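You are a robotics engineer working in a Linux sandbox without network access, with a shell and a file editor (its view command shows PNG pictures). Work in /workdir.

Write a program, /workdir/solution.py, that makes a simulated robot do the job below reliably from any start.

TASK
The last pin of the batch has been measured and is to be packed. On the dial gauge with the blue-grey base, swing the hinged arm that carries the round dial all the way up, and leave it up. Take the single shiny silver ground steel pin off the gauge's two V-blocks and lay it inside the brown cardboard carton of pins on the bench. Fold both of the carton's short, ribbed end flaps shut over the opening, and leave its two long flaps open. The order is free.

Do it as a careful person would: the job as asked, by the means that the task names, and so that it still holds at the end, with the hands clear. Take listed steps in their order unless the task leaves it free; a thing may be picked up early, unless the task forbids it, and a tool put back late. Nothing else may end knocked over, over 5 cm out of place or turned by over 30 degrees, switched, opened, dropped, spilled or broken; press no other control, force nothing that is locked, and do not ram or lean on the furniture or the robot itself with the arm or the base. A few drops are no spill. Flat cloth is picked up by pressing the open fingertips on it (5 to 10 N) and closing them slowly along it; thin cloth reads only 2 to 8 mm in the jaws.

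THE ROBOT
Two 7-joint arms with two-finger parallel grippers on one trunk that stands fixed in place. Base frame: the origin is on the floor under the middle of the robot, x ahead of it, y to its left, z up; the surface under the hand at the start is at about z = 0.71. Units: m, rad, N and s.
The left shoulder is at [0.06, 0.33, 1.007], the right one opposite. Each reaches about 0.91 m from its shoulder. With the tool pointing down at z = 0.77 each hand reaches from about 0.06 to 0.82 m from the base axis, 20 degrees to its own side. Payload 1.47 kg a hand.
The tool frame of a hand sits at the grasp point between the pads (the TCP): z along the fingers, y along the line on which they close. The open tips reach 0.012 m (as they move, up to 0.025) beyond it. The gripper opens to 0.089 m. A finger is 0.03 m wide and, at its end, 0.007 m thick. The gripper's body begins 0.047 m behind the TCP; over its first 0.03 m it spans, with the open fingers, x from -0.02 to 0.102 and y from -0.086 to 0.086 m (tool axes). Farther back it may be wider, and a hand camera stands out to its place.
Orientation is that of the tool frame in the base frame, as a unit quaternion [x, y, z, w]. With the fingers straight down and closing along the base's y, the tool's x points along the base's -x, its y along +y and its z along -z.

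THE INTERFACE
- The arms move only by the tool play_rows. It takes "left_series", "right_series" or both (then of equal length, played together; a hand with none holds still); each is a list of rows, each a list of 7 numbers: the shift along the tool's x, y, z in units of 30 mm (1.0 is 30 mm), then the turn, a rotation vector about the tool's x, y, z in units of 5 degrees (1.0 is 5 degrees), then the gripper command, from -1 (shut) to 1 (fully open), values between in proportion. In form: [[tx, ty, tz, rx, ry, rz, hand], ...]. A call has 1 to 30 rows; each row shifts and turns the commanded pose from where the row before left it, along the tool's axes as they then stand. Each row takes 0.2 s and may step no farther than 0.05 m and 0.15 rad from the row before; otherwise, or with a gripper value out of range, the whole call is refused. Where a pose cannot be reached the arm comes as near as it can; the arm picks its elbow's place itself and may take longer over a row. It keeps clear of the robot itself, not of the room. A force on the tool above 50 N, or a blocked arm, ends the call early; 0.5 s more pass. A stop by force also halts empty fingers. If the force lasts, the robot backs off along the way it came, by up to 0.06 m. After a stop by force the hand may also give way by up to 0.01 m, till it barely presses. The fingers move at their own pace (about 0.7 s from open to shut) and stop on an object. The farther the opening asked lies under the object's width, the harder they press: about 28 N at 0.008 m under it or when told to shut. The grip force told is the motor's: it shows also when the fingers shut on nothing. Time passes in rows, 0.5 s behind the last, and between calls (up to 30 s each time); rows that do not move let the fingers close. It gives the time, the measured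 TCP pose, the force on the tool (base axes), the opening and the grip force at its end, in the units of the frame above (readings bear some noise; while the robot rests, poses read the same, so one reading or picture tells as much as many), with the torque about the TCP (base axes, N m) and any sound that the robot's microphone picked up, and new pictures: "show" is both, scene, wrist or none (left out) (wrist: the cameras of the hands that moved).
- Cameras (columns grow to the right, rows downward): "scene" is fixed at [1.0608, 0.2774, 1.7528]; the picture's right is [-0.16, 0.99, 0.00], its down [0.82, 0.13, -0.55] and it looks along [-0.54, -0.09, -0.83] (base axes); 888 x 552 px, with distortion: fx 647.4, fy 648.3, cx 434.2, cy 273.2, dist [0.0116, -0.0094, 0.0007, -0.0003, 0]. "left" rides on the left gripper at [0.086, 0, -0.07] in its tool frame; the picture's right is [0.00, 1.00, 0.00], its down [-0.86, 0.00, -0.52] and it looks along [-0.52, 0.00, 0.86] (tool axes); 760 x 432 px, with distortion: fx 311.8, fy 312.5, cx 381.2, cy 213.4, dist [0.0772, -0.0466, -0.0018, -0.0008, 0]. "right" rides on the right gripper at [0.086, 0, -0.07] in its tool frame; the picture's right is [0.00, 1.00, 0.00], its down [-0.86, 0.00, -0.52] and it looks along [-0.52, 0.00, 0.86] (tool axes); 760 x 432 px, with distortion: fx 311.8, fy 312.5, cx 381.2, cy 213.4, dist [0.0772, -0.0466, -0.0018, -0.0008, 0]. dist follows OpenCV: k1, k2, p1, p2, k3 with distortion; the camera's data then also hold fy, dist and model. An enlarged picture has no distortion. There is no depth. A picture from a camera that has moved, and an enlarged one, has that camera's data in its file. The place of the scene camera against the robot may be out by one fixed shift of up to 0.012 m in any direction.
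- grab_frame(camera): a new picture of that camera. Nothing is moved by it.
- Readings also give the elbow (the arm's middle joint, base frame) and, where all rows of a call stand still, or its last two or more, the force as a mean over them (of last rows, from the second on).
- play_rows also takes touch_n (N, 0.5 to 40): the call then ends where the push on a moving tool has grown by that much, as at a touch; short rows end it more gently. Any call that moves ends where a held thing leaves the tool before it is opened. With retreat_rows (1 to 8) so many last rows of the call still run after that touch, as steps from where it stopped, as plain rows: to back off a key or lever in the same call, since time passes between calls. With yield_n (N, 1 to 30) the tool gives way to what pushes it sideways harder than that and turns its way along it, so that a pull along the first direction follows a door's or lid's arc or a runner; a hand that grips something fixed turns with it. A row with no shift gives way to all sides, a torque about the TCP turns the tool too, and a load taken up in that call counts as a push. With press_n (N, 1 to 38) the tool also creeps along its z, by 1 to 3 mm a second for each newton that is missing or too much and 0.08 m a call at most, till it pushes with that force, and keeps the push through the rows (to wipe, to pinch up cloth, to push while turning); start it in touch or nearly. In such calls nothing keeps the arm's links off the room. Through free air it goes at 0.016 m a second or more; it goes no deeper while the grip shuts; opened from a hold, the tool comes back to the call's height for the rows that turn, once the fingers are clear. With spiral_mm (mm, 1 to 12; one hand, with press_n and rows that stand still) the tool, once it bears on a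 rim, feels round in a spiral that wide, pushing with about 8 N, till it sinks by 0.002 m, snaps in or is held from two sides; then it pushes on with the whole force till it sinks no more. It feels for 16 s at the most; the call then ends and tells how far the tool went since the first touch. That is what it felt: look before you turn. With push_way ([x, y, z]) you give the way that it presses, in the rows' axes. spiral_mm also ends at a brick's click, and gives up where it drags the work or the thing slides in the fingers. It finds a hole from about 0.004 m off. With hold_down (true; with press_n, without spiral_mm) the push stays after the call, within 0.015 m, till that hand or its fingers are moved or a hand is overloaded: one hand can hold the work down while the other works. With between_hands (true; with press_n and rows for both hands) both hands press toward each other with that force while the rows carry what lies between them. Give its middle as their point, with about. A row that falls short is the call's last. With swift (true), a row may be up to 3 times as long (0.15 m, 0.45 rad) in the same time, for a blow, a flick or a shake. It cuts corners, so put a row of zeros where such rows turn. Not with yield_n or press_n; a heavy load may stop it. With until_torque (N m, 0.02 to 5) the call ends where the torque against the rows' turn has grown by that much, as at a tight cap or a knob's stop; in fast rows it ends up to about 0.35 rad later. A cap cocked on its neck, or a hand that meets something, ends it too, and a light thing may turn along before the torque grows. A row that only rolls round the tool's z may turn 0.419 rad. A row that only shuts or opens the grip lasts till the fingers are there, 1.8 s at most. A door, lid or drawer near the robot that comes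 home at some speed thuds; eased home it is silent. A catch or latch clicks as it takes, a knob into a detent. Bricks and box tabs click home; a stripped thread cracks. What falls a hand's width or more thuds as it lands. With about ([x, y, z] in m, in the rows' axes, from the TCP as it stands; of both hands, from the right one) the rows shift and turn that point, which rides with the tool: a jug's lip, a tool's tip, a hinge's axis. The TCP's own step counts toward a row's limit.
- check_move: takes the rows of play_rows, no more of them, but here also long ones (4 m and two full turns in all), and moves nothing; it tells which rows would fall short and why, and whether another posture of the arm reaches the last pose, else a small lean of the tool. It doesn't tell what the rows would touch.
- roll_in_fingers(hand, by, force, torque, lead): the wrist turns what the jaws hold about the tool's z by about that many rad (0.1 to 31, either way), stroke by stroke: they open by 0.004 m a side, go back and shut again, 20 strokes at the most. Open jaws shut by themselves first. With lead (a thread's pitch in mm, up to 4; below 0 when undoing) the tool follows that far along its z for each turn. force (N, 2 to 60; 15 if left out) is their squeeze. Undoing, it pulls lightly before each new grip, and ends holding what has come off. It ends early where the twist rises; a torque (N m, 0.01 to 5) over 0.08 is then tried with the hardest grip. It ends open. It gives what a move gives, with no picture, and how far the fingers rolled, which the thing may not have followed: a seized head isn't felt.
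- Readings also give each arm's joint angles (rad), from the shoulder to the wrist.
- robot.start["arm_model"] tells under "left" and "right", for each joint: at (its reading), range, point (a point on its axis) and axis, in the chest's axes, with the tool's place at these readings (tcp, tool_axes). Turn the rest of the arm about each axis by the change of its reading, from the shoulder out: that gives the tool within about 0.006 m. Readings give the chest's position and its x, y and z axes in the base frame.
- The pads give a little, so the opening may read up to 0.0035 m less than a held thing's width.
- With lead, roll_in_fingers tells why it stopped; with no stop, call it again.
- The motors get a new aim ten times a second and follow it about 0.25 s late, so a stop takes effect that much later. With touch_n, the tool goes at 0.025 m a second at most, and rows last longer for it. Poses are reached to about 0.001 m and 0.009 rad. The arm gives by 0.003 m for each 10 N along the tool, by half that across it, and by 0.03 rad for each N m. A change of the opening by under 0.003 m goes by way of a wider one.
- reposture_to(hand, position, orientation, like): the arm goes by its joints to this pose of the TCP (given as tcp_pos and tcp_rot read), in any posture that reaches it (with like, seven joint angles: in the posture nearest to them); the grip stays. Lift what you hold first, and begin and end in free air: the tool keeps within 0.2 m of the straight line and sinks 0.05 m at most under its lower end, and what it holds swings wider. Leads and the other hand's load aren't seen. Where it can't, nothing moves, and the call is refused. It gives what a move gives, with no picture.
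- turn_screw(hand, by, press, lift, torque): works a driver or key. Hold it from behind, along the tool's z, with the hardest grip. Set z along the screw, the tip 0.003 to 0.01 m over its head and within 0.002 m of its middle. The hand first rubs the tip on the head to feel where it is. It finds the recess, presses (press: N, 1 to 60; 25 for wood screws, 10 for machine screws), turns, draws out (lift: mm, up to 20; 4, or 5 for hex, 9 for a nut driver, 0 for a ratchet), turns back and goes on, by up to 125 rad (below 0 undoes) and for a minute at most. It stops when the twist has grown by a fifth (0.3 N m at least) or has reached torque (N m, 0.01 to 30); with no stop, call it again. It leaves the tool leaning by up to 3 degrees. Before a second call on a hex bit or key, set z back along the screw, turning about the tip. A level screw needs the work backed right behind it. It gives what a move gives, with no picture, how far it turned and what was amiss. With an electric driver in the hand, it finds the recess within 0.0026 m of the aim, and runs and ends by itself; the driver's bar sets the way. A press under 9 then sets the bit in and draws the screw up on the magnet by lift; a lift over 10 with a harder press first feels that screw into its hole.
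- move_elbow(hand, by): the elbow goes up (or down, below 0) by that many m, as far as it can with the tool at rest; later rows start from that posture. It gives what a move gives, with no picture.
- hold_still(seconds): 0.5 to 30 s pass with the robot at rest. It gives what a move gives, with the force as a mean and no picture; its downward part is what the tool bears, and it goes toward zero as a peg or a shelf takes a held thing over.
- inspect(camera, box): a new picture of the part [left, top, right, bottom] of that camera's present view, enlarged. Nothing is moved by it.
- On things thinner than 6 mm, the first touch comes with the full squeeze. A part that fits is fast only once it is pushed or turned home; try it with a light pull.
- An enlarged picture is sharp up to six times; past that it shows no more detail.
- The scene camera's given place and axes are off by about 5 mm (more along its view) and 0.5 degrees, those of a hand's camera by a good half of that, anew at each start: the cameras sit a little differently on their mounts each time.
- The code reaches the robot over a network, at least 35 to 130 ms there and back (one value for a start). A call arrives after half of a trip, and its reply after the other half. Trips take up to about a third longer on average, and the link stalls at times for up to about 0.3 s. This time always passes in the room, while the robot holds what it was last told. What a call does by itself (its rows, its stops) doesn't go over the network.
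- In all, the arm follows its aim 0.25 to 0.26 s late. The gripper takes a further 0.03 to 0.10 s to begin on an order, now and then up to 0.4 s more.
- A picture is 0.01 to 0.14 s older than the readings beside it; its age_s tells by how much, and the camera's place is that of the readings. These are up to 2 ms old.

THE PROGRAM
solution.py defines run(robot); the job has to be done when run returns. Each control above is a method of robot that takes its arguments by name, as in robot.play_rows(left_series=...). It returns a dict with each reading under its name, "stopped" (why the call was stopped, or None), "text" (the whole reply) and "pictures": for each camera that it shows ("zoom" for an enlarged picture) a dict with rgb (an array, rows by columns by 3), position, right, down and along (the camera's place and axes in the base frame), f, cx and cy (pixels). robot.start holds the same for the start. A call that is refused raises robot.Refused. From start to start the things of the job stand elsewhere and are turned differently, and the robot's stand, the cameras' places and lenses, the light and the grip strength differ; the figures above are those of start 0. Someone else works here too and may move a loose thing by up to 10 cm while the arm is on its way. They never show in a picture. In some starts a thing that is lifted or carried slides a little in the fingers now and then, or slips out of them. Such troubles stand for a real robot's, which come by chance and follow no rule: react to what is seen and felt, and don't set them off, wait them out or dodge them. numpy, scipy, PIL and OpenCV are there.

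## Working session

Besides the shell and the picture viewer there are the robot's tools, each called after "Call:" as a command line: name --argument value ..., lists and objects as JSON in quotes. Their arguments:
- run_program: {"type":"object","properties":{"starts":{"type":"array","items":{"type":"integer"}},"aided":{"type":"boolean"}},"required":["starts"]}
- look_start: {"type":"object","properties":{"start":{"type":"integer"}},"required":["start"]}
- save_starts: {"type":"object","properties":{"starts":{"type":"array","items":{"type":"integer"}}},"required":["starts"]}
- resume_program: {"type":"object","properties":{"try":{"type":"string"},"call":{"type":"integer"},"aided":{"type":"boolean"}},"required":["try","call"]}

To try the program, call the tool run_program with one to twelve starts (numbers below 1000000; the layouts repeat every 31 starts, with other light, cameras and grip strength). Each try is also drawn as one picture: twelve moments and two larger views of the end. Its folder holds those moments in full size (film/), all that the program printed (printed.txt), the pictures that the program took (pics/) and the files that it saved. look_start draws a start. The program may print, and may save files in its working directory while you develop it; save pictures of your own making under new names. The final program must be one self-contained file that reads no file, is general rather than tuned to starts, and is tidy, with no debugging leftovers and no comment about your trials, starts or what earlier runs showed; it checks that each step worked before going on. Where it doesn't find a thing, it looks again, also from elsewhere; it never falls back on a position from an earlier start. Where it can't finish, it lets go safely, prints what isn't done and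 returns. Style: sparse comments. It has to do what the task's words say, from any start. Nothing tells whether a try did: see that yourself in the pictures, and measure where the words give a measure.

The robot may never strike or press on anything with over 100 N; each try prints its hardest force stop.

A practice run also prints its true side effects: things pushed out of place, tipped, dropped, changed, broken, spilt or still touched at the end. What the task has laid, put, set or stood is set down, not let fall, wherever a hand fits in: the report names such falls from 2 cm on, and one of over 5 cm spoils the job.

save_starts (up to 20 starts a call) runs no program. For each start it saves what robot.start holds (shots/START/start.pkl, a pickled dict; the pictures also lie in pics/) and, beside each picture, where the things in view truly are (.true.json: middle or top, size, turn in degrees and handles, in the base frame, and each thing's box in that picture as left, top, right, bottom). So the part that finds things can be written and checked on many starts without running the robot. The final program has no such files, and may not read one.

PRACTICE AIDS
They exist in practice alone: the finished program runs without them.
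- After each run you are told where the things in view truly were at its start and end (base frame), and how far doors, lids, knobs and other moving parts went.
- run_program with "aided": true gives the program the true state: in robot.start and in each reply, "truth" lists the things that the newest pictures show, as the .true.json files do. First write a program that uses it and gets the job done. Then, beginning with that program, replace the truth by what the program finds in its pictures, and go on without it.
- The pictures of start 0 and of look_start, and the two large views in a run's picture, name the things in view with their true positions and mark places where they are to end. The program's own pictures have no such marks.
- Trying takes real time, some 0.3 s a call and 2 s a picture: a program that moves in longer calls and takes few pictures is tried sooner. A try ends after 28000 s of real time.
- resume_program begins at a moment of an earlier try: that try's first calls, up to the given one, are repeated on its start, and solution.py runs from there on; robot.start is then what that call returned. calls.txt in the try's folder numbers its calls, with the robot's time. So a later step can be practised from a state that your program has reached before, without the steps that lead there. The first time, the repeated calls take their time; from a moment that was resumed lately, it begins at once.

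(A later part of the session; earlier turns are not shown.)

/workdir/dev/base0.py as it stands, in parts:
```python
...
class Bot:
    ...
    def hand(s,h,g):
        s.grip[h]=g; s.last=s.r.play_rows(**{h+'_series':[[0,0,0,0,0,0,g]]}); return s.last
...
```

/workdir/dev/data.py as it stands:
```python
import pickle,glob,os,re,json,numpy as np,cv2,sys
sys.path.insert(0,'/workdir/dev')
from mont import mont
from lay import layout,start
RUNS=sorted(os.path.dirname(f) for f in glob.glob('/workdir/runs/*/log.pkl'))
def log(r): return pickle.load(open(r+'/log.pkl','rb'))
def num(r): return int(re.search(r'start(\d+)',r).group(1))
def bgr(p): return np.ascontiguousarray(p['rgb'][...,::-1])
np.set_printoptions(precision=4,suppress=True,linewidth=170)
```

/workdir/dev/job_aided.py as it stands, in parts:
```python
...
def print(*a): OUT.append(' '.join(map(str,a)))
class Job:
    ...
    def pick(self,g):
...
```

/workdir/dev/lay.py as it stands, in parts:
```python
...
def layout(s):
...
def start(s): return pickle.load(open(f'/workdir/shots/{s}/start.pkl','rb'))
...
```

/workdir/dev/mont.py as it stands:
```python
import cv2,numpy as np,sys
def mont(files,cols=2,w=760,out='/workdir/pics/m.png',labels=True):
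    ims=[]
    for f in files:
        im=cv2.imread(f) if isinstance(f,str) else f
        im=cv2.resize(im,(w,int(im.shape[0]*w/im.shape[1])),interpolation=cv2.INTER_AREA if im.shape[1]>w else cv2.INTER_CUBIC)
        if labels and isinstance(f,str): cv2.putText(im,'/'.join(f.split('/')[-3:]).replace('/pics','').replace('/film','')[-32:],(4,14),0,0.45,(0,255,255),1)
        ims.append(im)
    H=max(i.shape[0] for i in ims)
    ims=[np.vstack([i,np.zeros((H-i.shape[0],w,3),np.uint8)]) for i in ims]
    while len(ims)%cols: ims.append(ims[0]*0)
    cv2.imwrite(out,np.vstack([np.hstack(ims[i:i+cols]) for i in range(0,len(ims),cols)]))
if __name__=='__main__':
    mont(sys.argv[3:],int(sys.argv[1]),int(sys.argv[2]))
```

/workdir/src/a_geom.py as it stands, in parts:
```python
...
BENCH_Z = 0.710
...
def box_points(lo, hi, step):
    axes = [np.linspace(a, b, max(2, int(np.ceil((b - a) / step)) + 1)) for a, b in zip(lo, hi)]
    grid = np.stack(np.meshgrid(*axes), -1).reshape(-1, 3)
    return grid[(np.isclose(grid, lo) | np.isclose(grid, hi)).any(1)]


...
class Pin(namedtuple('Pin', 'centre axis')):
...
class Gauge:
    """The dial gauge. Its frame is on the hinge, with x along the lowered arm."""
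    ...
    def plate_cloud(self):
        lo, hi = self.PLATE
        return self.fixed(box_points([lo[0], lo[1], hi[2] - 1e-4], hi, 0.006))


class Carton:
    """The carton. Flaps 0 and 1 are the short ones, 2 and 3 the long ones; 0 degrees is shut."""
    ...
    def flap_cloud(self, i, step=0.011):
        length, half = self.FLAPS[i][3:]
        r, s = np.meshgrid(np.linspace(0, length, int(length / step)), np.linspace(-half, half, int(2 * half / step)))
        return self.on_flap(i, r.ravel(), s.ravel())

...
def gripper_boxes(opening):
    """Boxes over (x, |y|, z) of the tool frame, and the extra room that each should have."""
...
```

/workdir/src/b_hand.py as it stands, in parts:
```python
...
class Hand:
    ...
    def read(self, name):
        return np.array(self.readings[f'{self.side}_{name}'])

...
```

View /workdir/pics/m.png

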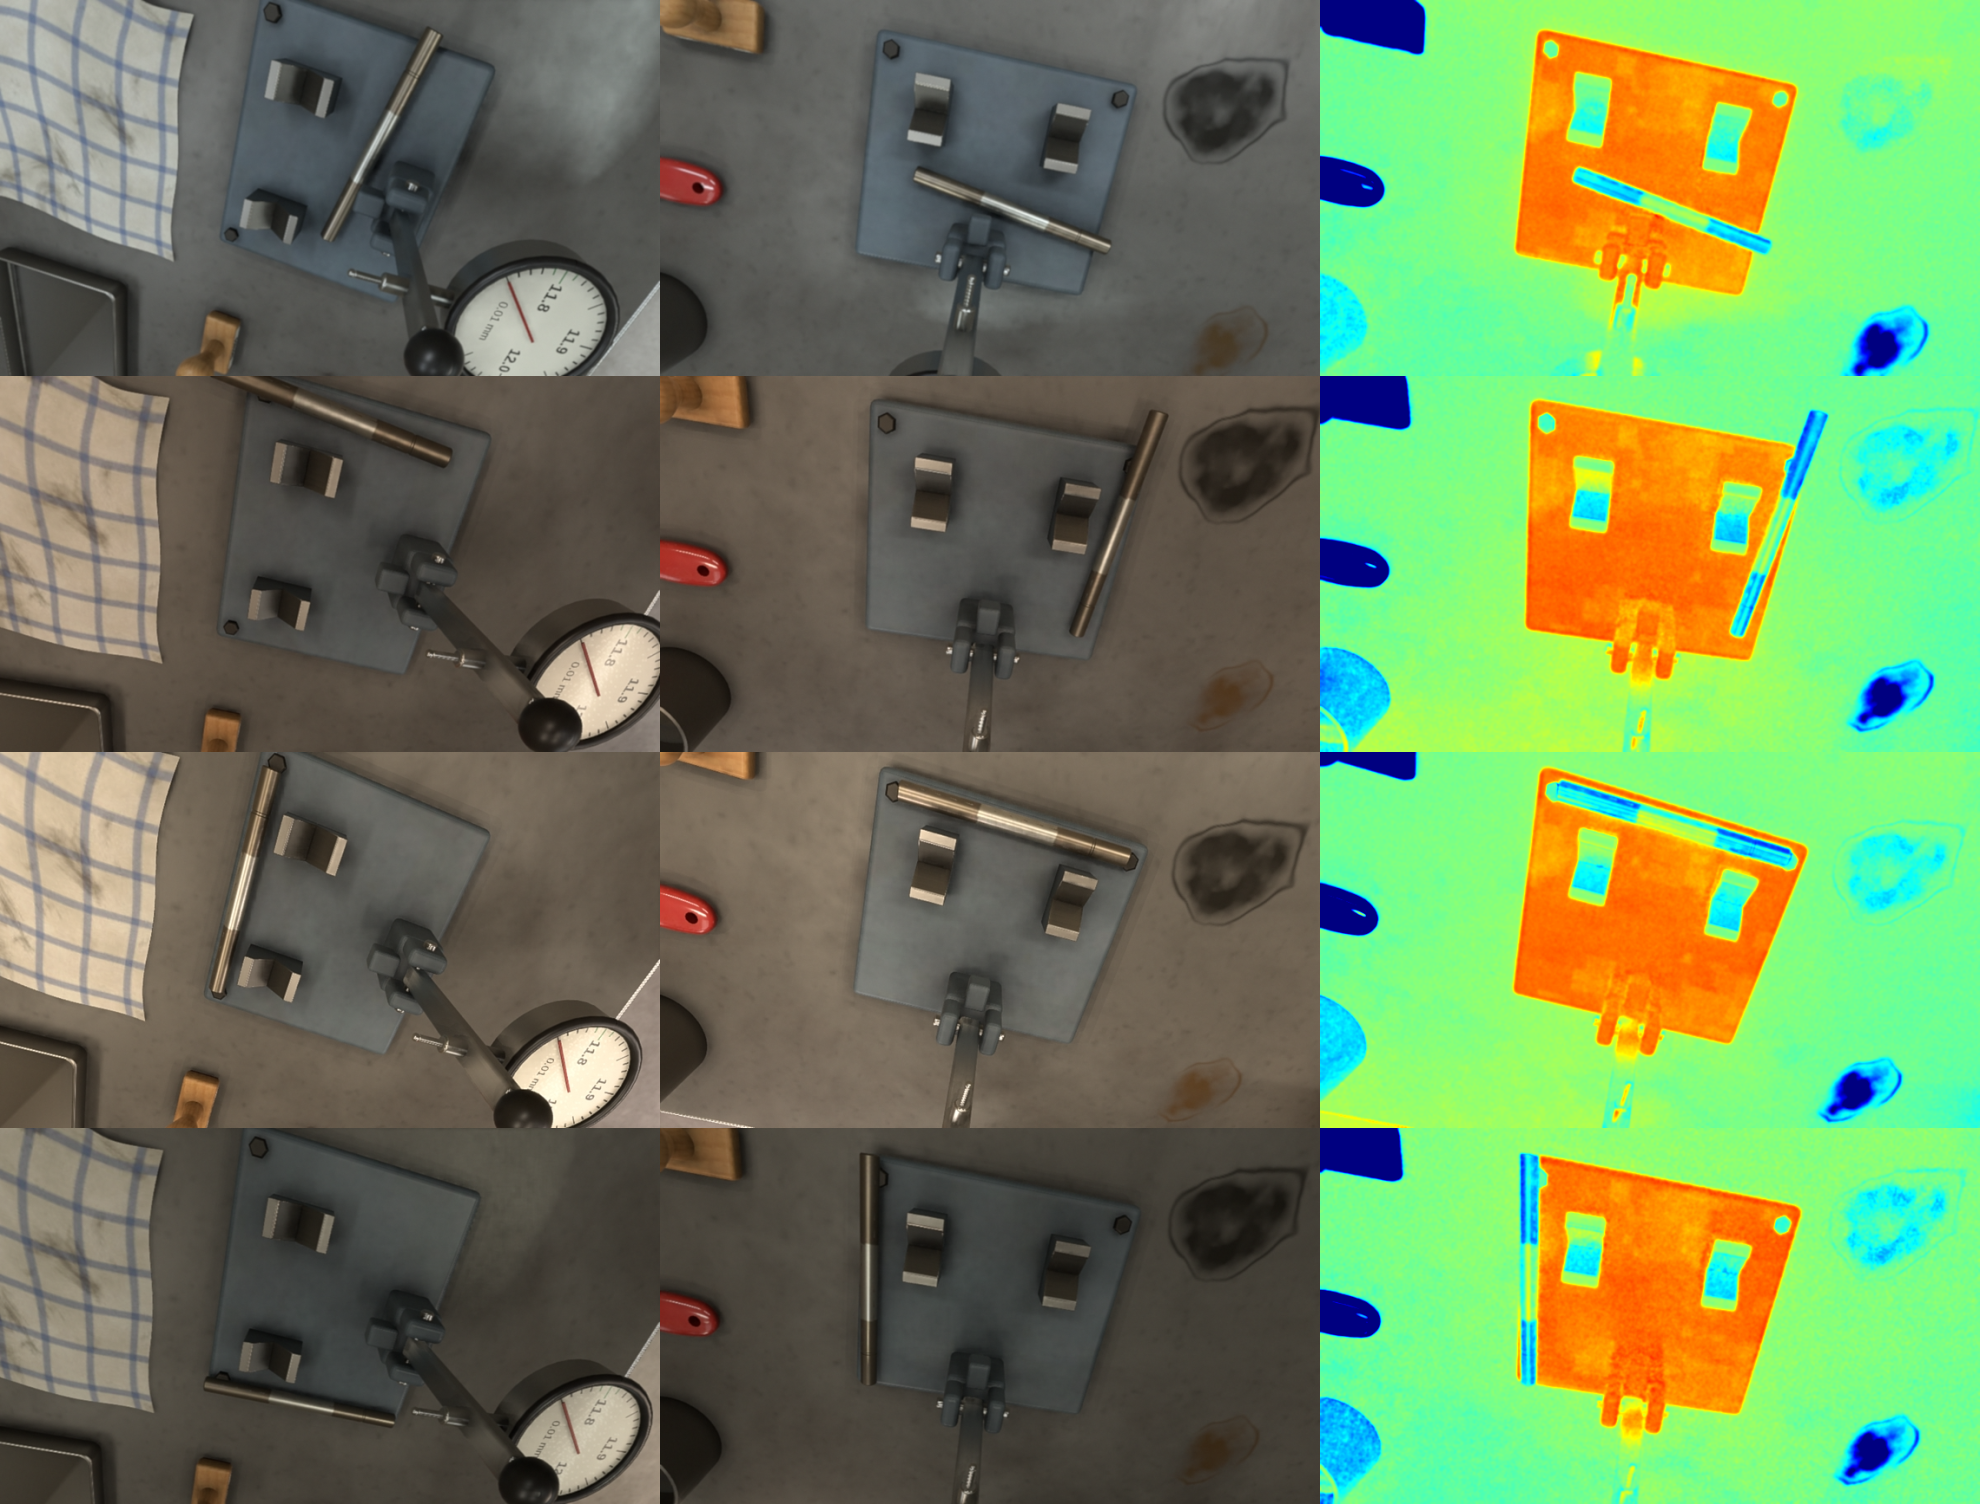

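```bash
cd /workdir/src; cat > d_view.py <<'E'


# ---------------------------------------------------------------- pictures

class View:
    """A picture with its camera. Colours are log ratios, taken relative to the bench in that picture."""

    def __init__(self, picture, hand=None):
        self.hand = hand
        self.given = np.array(picture['position'], float), \
            Rotation.from_matrix(np.column_stack([picture[k] for k in ('right', 'down', 'along')])).as_matrix()
        self.focal = np.array([picture['f'], picture.get('fy', picture['f'])])
        self.middle = np.array([picture['cx'], picture['cy']])
        self.dist = np.array(picture.get('dist', np.zeros(5)), float)
        self.correct(hand.camera_fix if hand else np.zeros(6))
        rgb = np.log(cv2.GaussianBlur(np.asarray(picture['rgb'], np.float32), (0, 0), 0.7) + 4)
        self.size = np.array(rgb.shape[1::-1])
        self.open = self.unblocked()
        bench = box_points([0.40, -0.4, BENCH_Z], [0.90, 0.8, BENCH_Z + 1e-4], 0.015)
        bench = bench[self.sees(bench)]
        maps = rgb[..., 2] - rgb[..., 0], rgb[..., 1] - (rgb[..., 0] + rgb[..., 2]) / 2, rgb.mean(2)
        self.blue, self.green, self.light = (
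            m - mode(self.sample(m, bench) if len(bench) > 200 else m[::6, ::6]) for m in maps)

    def correct(self, fix):
        p, R = self.given
        self.position, self.R = p + R @ fix[:3], R @ cv2.Rodrigues(np.array(fix[3:]))[0]

    def unblocked(self):
        """Where the hand's own fingers do not hide the view."""
        mask = np.ones(self.size[::-1], np.uint8)
        if self.hand:
            p, R = self.hand.pose()
            for (lo, hi), side in itertools.product(list(zip(*gripper_boxes(self.hand.width())[:2]))[:4], (1, -1)):
                corners = box_points(lo - 0.003, hi + 0.003, 0.01) * [1, side, 1]
                paint(mask, self.project(p + corners @ R.T), 0)
        return mask

    def project(self, points):
        c = (np.asarray(points, float) - self.position) @ self.R
        x, y = np.moveaxis(c[..., :2] / np.maximum(c[..., 2:], 1e-3), -1, 0)
        k1, k2, p1, p2, k3 = self.dist
        r = np.minimum(x * x + y * y, 2.2)
        k = 1 + r * (k1 + r * (k2 + r * k3))
        bent = x * k + 2 * p1 * x * y + p2 * (r + 2 * x * x), y * k + p1 * (r + 2 * y * y) + 2 * p2 * x * y
        return np.stack(bent, -1) * self.focal + self.middle

    def sample(self, image, points):
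        return pixels(image, self.project(points))

    def sees(self, points):
        return self.sample(self.open.astype(np.float32), points) > 0.99


def pixels(image, uv):
    """The image at these places, zero outside it."""
    uv = np.clip(uv, -5, 5000).astype(np.float32)
    rows = uv.reshape(-1, uv.shape[-2], 2)
    return cv2.remap(image, rows, None, cv2.INTER_LINEAR).reshape(uv.shape[:-1])


def paint(image, uv, value):
    """Fills the convex hull of these places."""
    hull = cv2.convexHull(np.rint(np.clip(uv, -3000, 3000) * 16).astype(np.int32))
    cv2.fillConvexPoly(image, hull, value, shift=4)


def mode(values):
    """The middle of the densest third of the values."""
    v = np.sort(values, axis=None)
    n = len(v) // 3
    return v[np.argmin(v[n:] - v[:len(v) - n]) + n // 2]


def ramp(values, a, b):
    return np.clip((values - a) / (b - a), 0, 1)
E
cd ../dev; cat >> data.py <<'E'
def source(*fs):
    return '\n'.join(open(f'/workdir/src/{f}').read() for f in sorted(os.listdir('/workdir/src')) if f.endswith('.py') and f[0] in 'abcdefg')
exec(compile(source(),'src','exec'))
class FakeHand:
    def __init__(s,pose,width,fix=None): s._p,s._w,s.camera_fix=pose,width,np.zeros(6) if fix is None else fix
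    def pose(s): return s._p
    def width(s): return s._w
def view(e,key='pic',fix=None):
    v=View(e[key],FakeHand(e['pose'],e['width'],fix) if e['side']!='scene' else None); v.rgb=e[key]['rgb']; return v
def start_views(s):
    d=start(s); out=[]
    for c in ('scene','left','right'):
        v=View(d['pictures'][c],None if c=='scene' else Hand(None,c,d)); v.rgb=d['pictures'][c]['rgb']; out.append(v)
    return out
def truth(s):
    L=layout(s%31); return Gauge(*L['gauge']),Carton(L['carton'][0],L['carton'][1],np.degrees(L['carton'][2]),[170,178,136,99]),Pin(*L['pin'])
def jet(a,lo,hi): return cv2.applyColorMap((255*np.clip((a-lo)/(hi-lo),0,1)).astype(np.uint8),cv2.COLORMAP_JET)
E
python3 - <<'E'
from data import *
rows=[]
for s in range(31):
    g,c,p=truth(s); o=f'{s:2d} '
    for v in start_views(s):
        P=g.plate_cloud(); m=v.sees(P)
        if m.mean()>0.5:
            b=v.sample(v.blue,P[m]); k=b>np.percentile(b,50); o+='| P %.1f %5.2f %5.2f %5.2f '%(m.mean(),np.median(b[k]),np.median(v.sample(v.green,P[m])[k]),np.median(v.sample(v.light,P[m])[k]))
        else: o+='|'+' '*25
        P=np.vstack([c.flap_cloud(i) for i in range(4)]); m=v.sees(P)
        if m.mean()>0.5: o+='C %.1f %5.2f %5.2f %5.2f '%(m.mean(),*np.percentile(v.sample(v.blue,P[m]),[50,85]),np.median(v.sample(v.green,P[m])))
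        else: o+=' '*24
    print(o)
E
```

```text
 0 | P 1.0  0.21  0.01 -0.03 C 1.0 -0.67 -0.21  0.06 | P 0.9  0.23  0.01 -0.14                         | P 1.0  0.25  0.01 -0.14 C 0.9 -0.69 -0.32  0.08 
 1 | P 1.0  0.19  0.00 -0.14 C 1.0 -0.64 -0.44  0.08 | P 0.8  0.25  0.01 -0.09                         | P 1.0  0.24  0.01 -0.15 C 0.9 -0.63 -0.38  0.06 
 2 | P 1.0  0.25  0.01 -0.06 C 1.0 -0.70 -0.61  0.09 | P 0.8  0.23  0.01 -0.14                         | P 1.0  0.24  0.01 -0.08 C 0.9 -0.67 -0.34  0.08 
 3 | P 1.0  0.24  0.01 -0.12 C 1.0 -0.61  0.10  0.06 |                                                 | P 1.0  0.24  0.00 -0.13 C 0.9 -0.70 -0.36  0.08 
 4 | P 1.0  0.24  0.01 -0.05 C 1.0 -0.81 -0.55  0.12 |                                                 | P 1.0  0.25  0.00 -0.11 C 0.8 -0.65 -0.45  0.07 
 5 | P 1.0  0.22  0.00 -0.15 C 1.0 -0.60 -0.42  0.06 | P 1.0  0.23  0.01 -0.03 C 0.7 -0.73 -0.51  0.09 | P 1.0  0.24  0.01 -0.14 C 1.0 -0.67 -0.35  0.08 
 6 | P 1.0  0.24  0.00 -0.08 C 1.0 -0.83 -0.50  0.11 | P 1.0  0.23  0.00 -0.05 C 0.8 -0.63 -0.47  0.07 | P 1.0  0.24  0.00 -0.15 C 0.6 -0.55 -0.32  0.05 
 7 | P 1.0  0.22  0.01 -0.23 C 1.0 -0.62 -0.33  0.08 |                                                 | P 1.0  0.24  0.00 -0.15 C 0.8 -0.67 -0.33  0.08 
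 8 | P 1.0  0.24  0.00 -0.10 C 1.0 -0.72 -0.59  0.09 | P 0.8  0.25  0.00 -0.07                         | P 1.0  0.25  0.01 -0.01 C 0.9 -0.69 -0.31  0.08 
 9 | P 1.0  0.23  0.01 -0.04 C 1.0 -0.51  0.13  0.06 | P 0.9  0.25  0.01 -0.18                         | P 1.0  0.24  0.01 -0.13 C 1.0 -0.67 -0.36  0.08 
10 | P 1.0  0.16  0.01 -0.10 C 1.0 -0.75 -0.43  0.09 | P 0.6  0.25  0.01 -0.06                         | P 0.7  0.23  0.00 -0.11 C 0.7 -0.71 -0.37  0.09 
11 | P 1.0  0.26  0.01 -0.09 C 1.0 -0.62 -0.48  0.07 | P 0.6  0.26  0.01 -0.21                         | P 1.0  0.26  0.01 -0.07 C 0.9 -0.54 -0.32  0.07 
12 | P 1.0  0.21  0.00 -0.12 C 1.0 -0.84 -0.28  0.08 | P 0.7  0.25  0.01 -0.11                         | P 1.0  0.25  0.00 -0.09 C 1.0 -0.60 -0.32  0.07 
13 | P 1.0  0.21  0.00 -0.08 C 1.0 -0.67 -0.46  0.07 | P 0.6  0.23  0.01 -0.22                         | P 1.0  0.24  0.01 -0.15 C 0.9 -0.70 -0.31  0.09 
14 | P 1.0  0.21  0.01 -0.15 C 1.0 -0.71 -0.48  0.09 | P 0.7  0.24  0.00 -0.16                         | P 1.0  0.25  0.00 -0.09 C 1.0 -0.55 -0.35  0.06 
15 | P 1.0  0.24  0.00 -0.05 C 1.0 -0.68 -0.35  0.08 |                                                 | P 1.0  0.26  0.00 -0.09 C 1.0 -0.67 -0.34  0.09 
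16 | P 1.0  0.25  0.00 -0.12 C 1.0 -0.67 -0.47  0.09 |                                                 | P 1.0  0.24  0.01 -0.06 C 0.9 -0.61 -0.35  0.07 
17 | P 1.0  0.24  0.01 -0.19 C 1.0 -0.63 -0.33  0.06 |                                                 | P 1.0  0.25  0.01 -0.10 C 0.9 -0.69 -0.30  0.08 
18 | P 1.0  0.23  0.01 -0.12 C 1.0 -0.68 -0.45  0.08 | P 0.9  0.25  0.00 -0.05                         | P 1.0  0.25  0.01 -0.10 C 1.0 -0.66 -0.34  0.09 
19 | P 1.0  0.22  0.01 -0.08 C 1.0 -0.65 -0.42  0.07 | P 0.8  0.25  0.00 -0.09                         | P 1.0  0.25  0.00 -0.11 C 1.0 -0.64 -0.40  0.09 
20 | P 1.0  0.24  0.01 -0.13 C 1.0 -0.64 -0.22  0.07 | P 1.0  0.24  0.00 -0.08 C 0.5 -0.72 -0.55  0.08 | P 1.0  0.24  0.00 -0.15 C 0.9 -0.68 -0.39  0.08 
21 | P 1.0  0.24  0.01 -0.13 C 1.0 -0.67 -0.33  0.08 | P 0.9  0.22  0.01 -0.17                         | P 1.0  0.24  0.01 -0.13 C 0.7 -0.68 -0.29  0.08 
22 | P 1.0  0.24  0.01 -0.17 C 1.0 -0.63 -0.31  0.06 | P 1.0  0.22  0.00 -0.08 C 0.7 -0.68 -0.45  0.08 |                         C 0.9 -0.73 -0.39  0.09 
23 | P 1.0  0.21  0.00 -0.03 C 1.0 -0.60 -0.35  0.07 | P 1.0  0.23  0.01 -0.16                         | P 1.0  0.24  0.01 -0.05 C 0.9 -0.60 -0.39  0.07 
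24 | P 1.0  0.23  0.01 -0.19 C 1.0 -0.59 -0.33  0.06 |                                                 | P 1.0  0.24  0.01 -0.22 C 0.8 -0.65 -0.36  0.08 
25 | P 1.0  0.22  0.01 -0.24 C 1.0 -0.49 -0.27  0.06 | P 0.7  0.24  0.01 -0.07 C 0.6 -0.72 -0.47  0.10 | P 0.5  0.23  0.01 -0.05 C 0.9 -0.62 -0.38  0.07 
26 | P 1.0  0.22  0.00 -0.02 C 1.0 -0.70 -0.57  0.09 | P 1.0  0.24  0.00 -0.04 C 0.8 -0.66 -0.44  0.08 | P 1.0  0.27  0.00 -0.01 C 0.9 -0.64 -0.30  0.07 
27 | P 1.0  0.23  0.00 -0.13 C 1.0 -0.66 -0.22  0.08 | P 0.8  0.25  0.00 -0.18                         | P 1.0  0.25  0.01 -0.16 C 0.9 -0.54 -0.40  0.06 
28 | P 1.0  0.19  0.00 -0.06 C 1.0 -0.64 -0.36  0.07 | P 0.5  0.23  0.01 -0.05                         | P 1.0  0.24  0.00 -0.13 C 0.9 -0.67 -0.28  0.08 
29 | P 1.0  0.21  0.01 -0.10 C 1.0 -0.60 -0.33  0.07 | P 0.5  0.25  0.01 -0.22                         | P 1.0  0.26  0.00 -0.06 C 1.0 -0.55 -0.31  0.06 
30 | P 1.0  0.20  0.01 -0.22 C 1.0 -0.53 -0.22  0.05 | P 0.8  0.25  0.01 -0.11 C 0.8 -0.57 -0.44  0.07 | P 1.0  0.25  0.01 -0.13 C 1.0 -0.52 -0.34  0.05 
```

```bash
cd /workdir/src; python3 - <<'E'
s=open('d_view.py').read()
s=s.replace('''    def correct(self, fix):''','''    @functools.cached_property
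    def paintwork(self):
        """How much each pixel looks like the gauge's blue-grey paint."""
        return ramp(self.blue, 0.07, 0.17) * ramp(self.blue, 0.46, 0.34) * ramp(np.abs(self.green), 0.08, 0.04) \\
            * ramp(self.light, 0.65, 0.4) * self.open

    @functools.cached_property
    def card(self):
        """How much each pixel looks like brown card."""
        return ramp(self.blue, -0.13, -0.29) * ramp(np.abs(self.green + 0.12 * self.blue), 0.10, 0.06) * self.open

    def correct(self, fix):''')
open('d_view.py','w').write(s)
E
cd ../dev; python3 - <<'E'
from data import *
ims=[]
for s in (3,9,10,22,25):
    for v in start_views(s):
        im=(v.rgb[...,::-1]*0.6).astype(np.float32); im[v.open==0]*=0.4
        im[...,0]+=v.paintwork*200; im[...,2]+=v.card*160
        ims.append(im.clip(0,255).astype(np.uint8))
mont(ims,3,620)
E
```

```text
(no output)
```

View /workdir/pics/m.png

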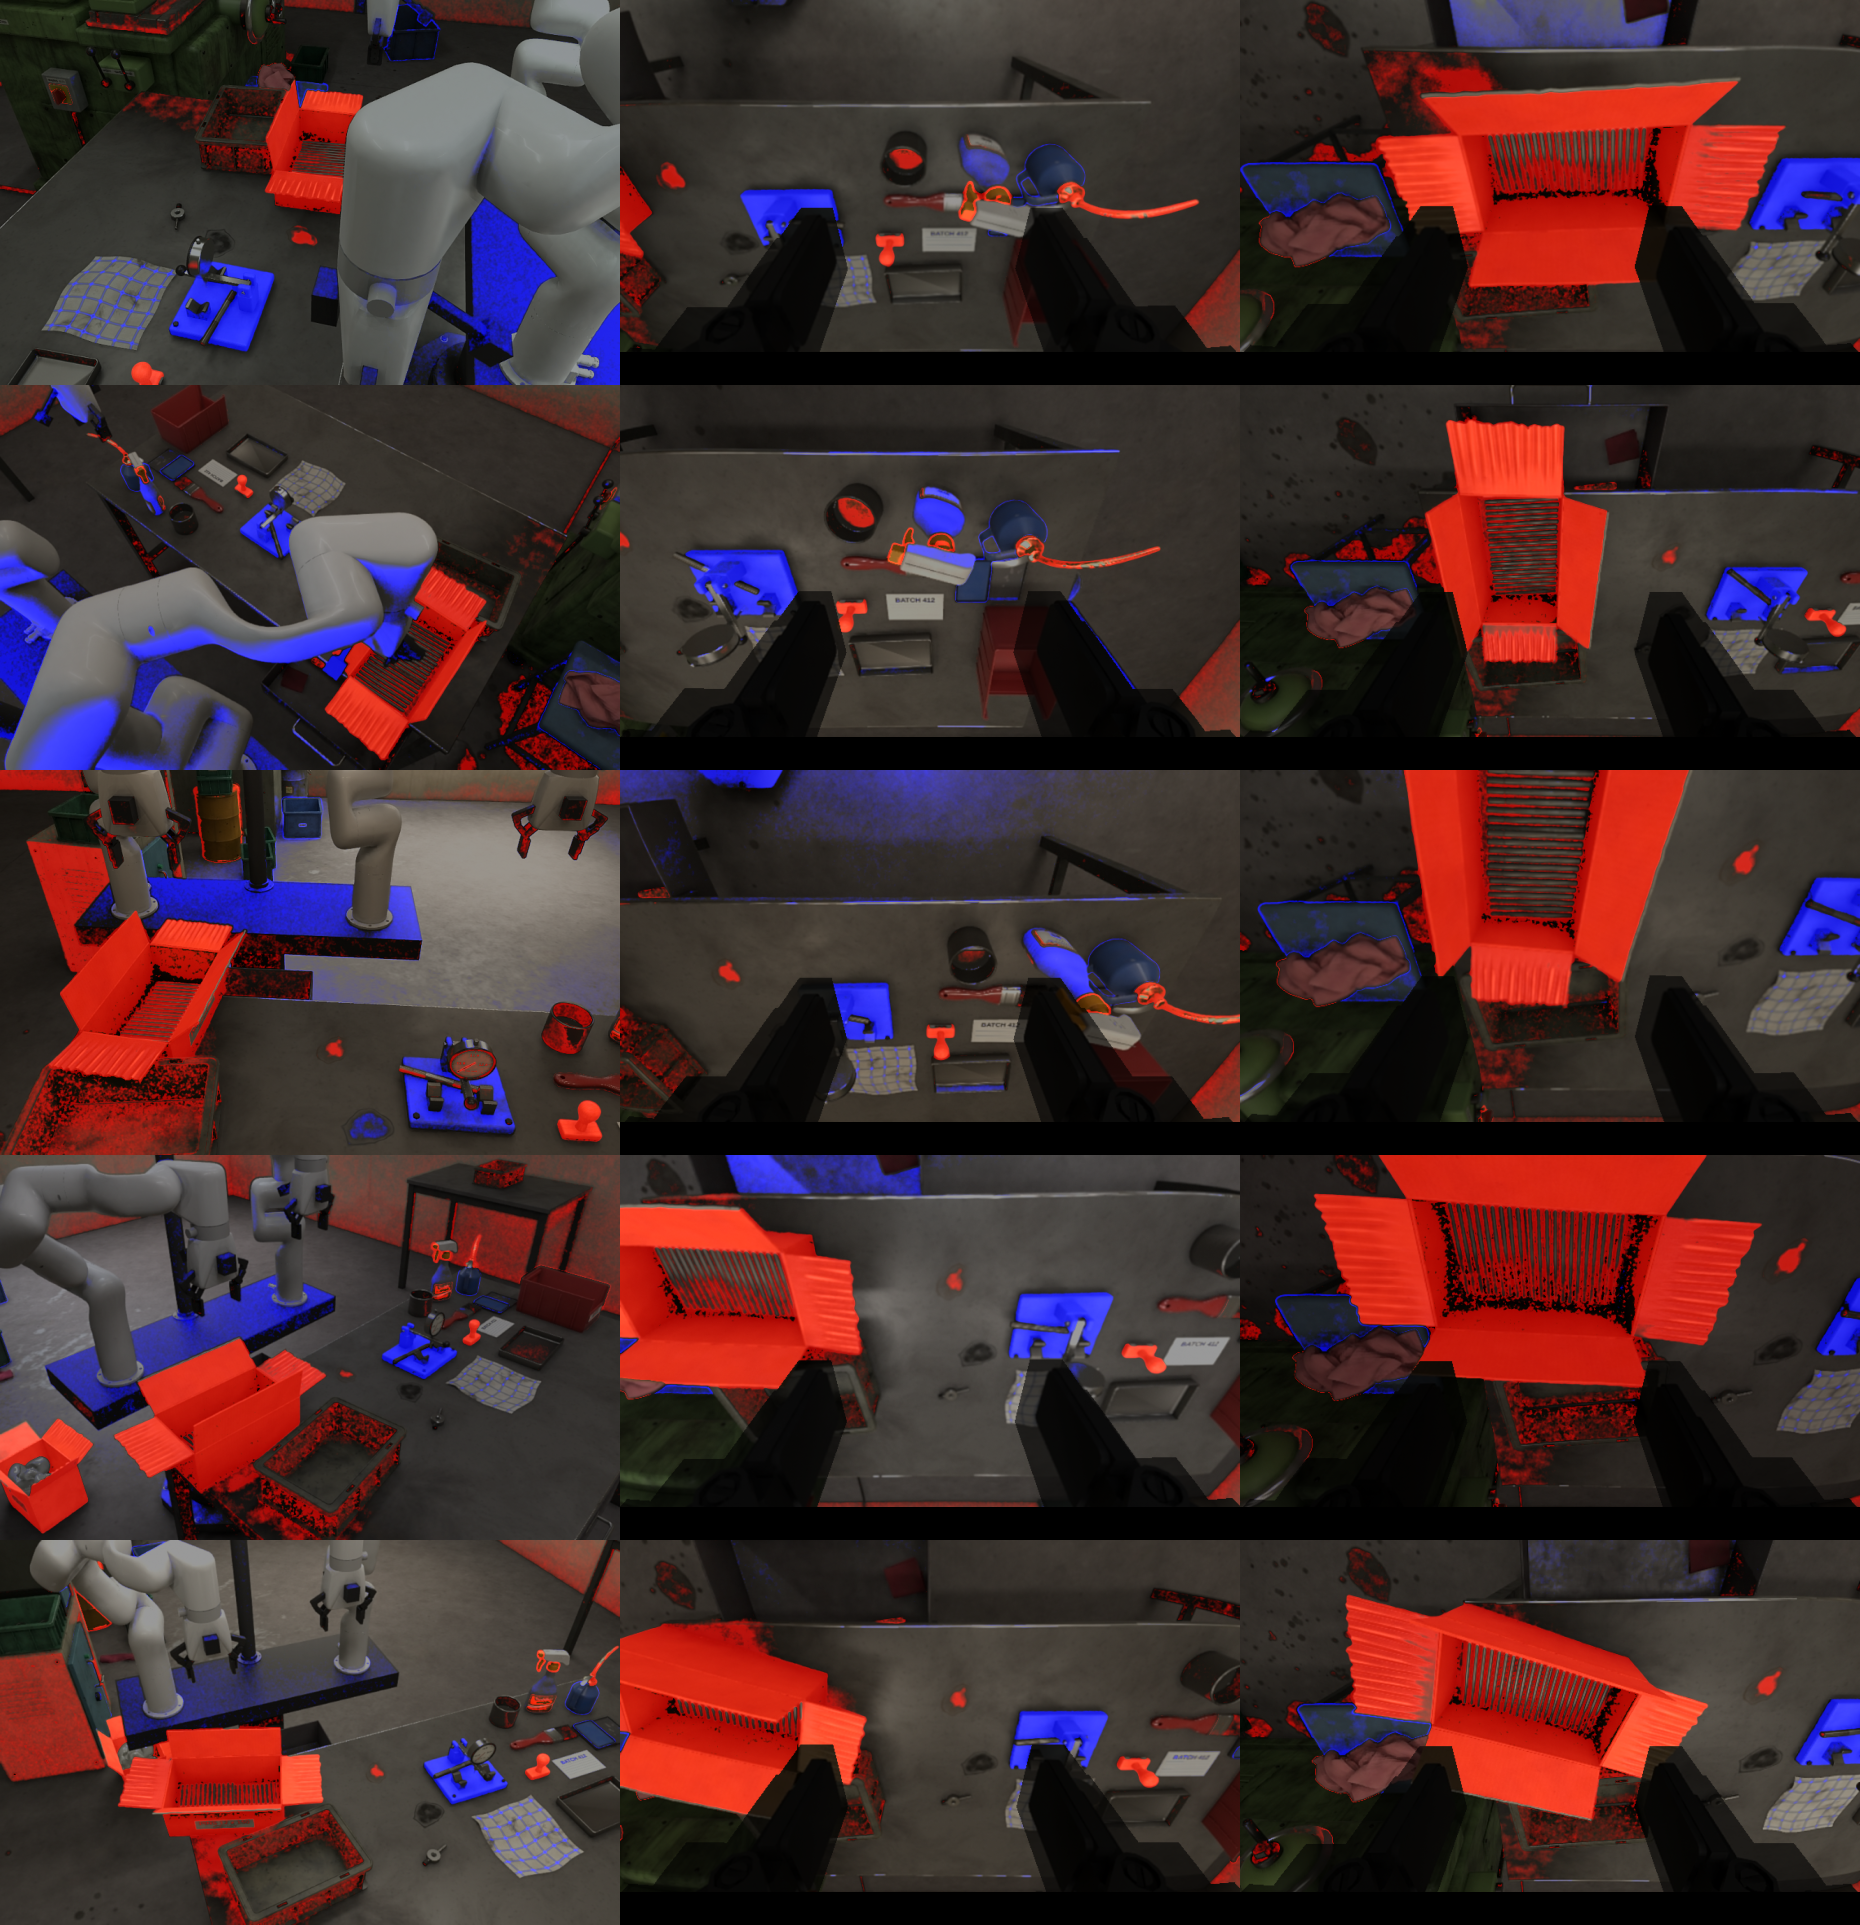

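```bash
cd /workdir/dev; python3 - <<'E'
from data import *
ims=[]
for r in [RUNS[i] for i in (1,5,9)]:
    es=log(r); pick=lambda t:[e for e in es if e['tag']==t]
    for e in (pick('pregrasp')[-1],pick('carry')[0],pick('packed')[0],pick('prefold')[0],pick('folded')[0],pick('folded')[1]):
        ims.append(bgr(e['pic']))
mont(ims,3,640)
E
```

```text
(no output)
```

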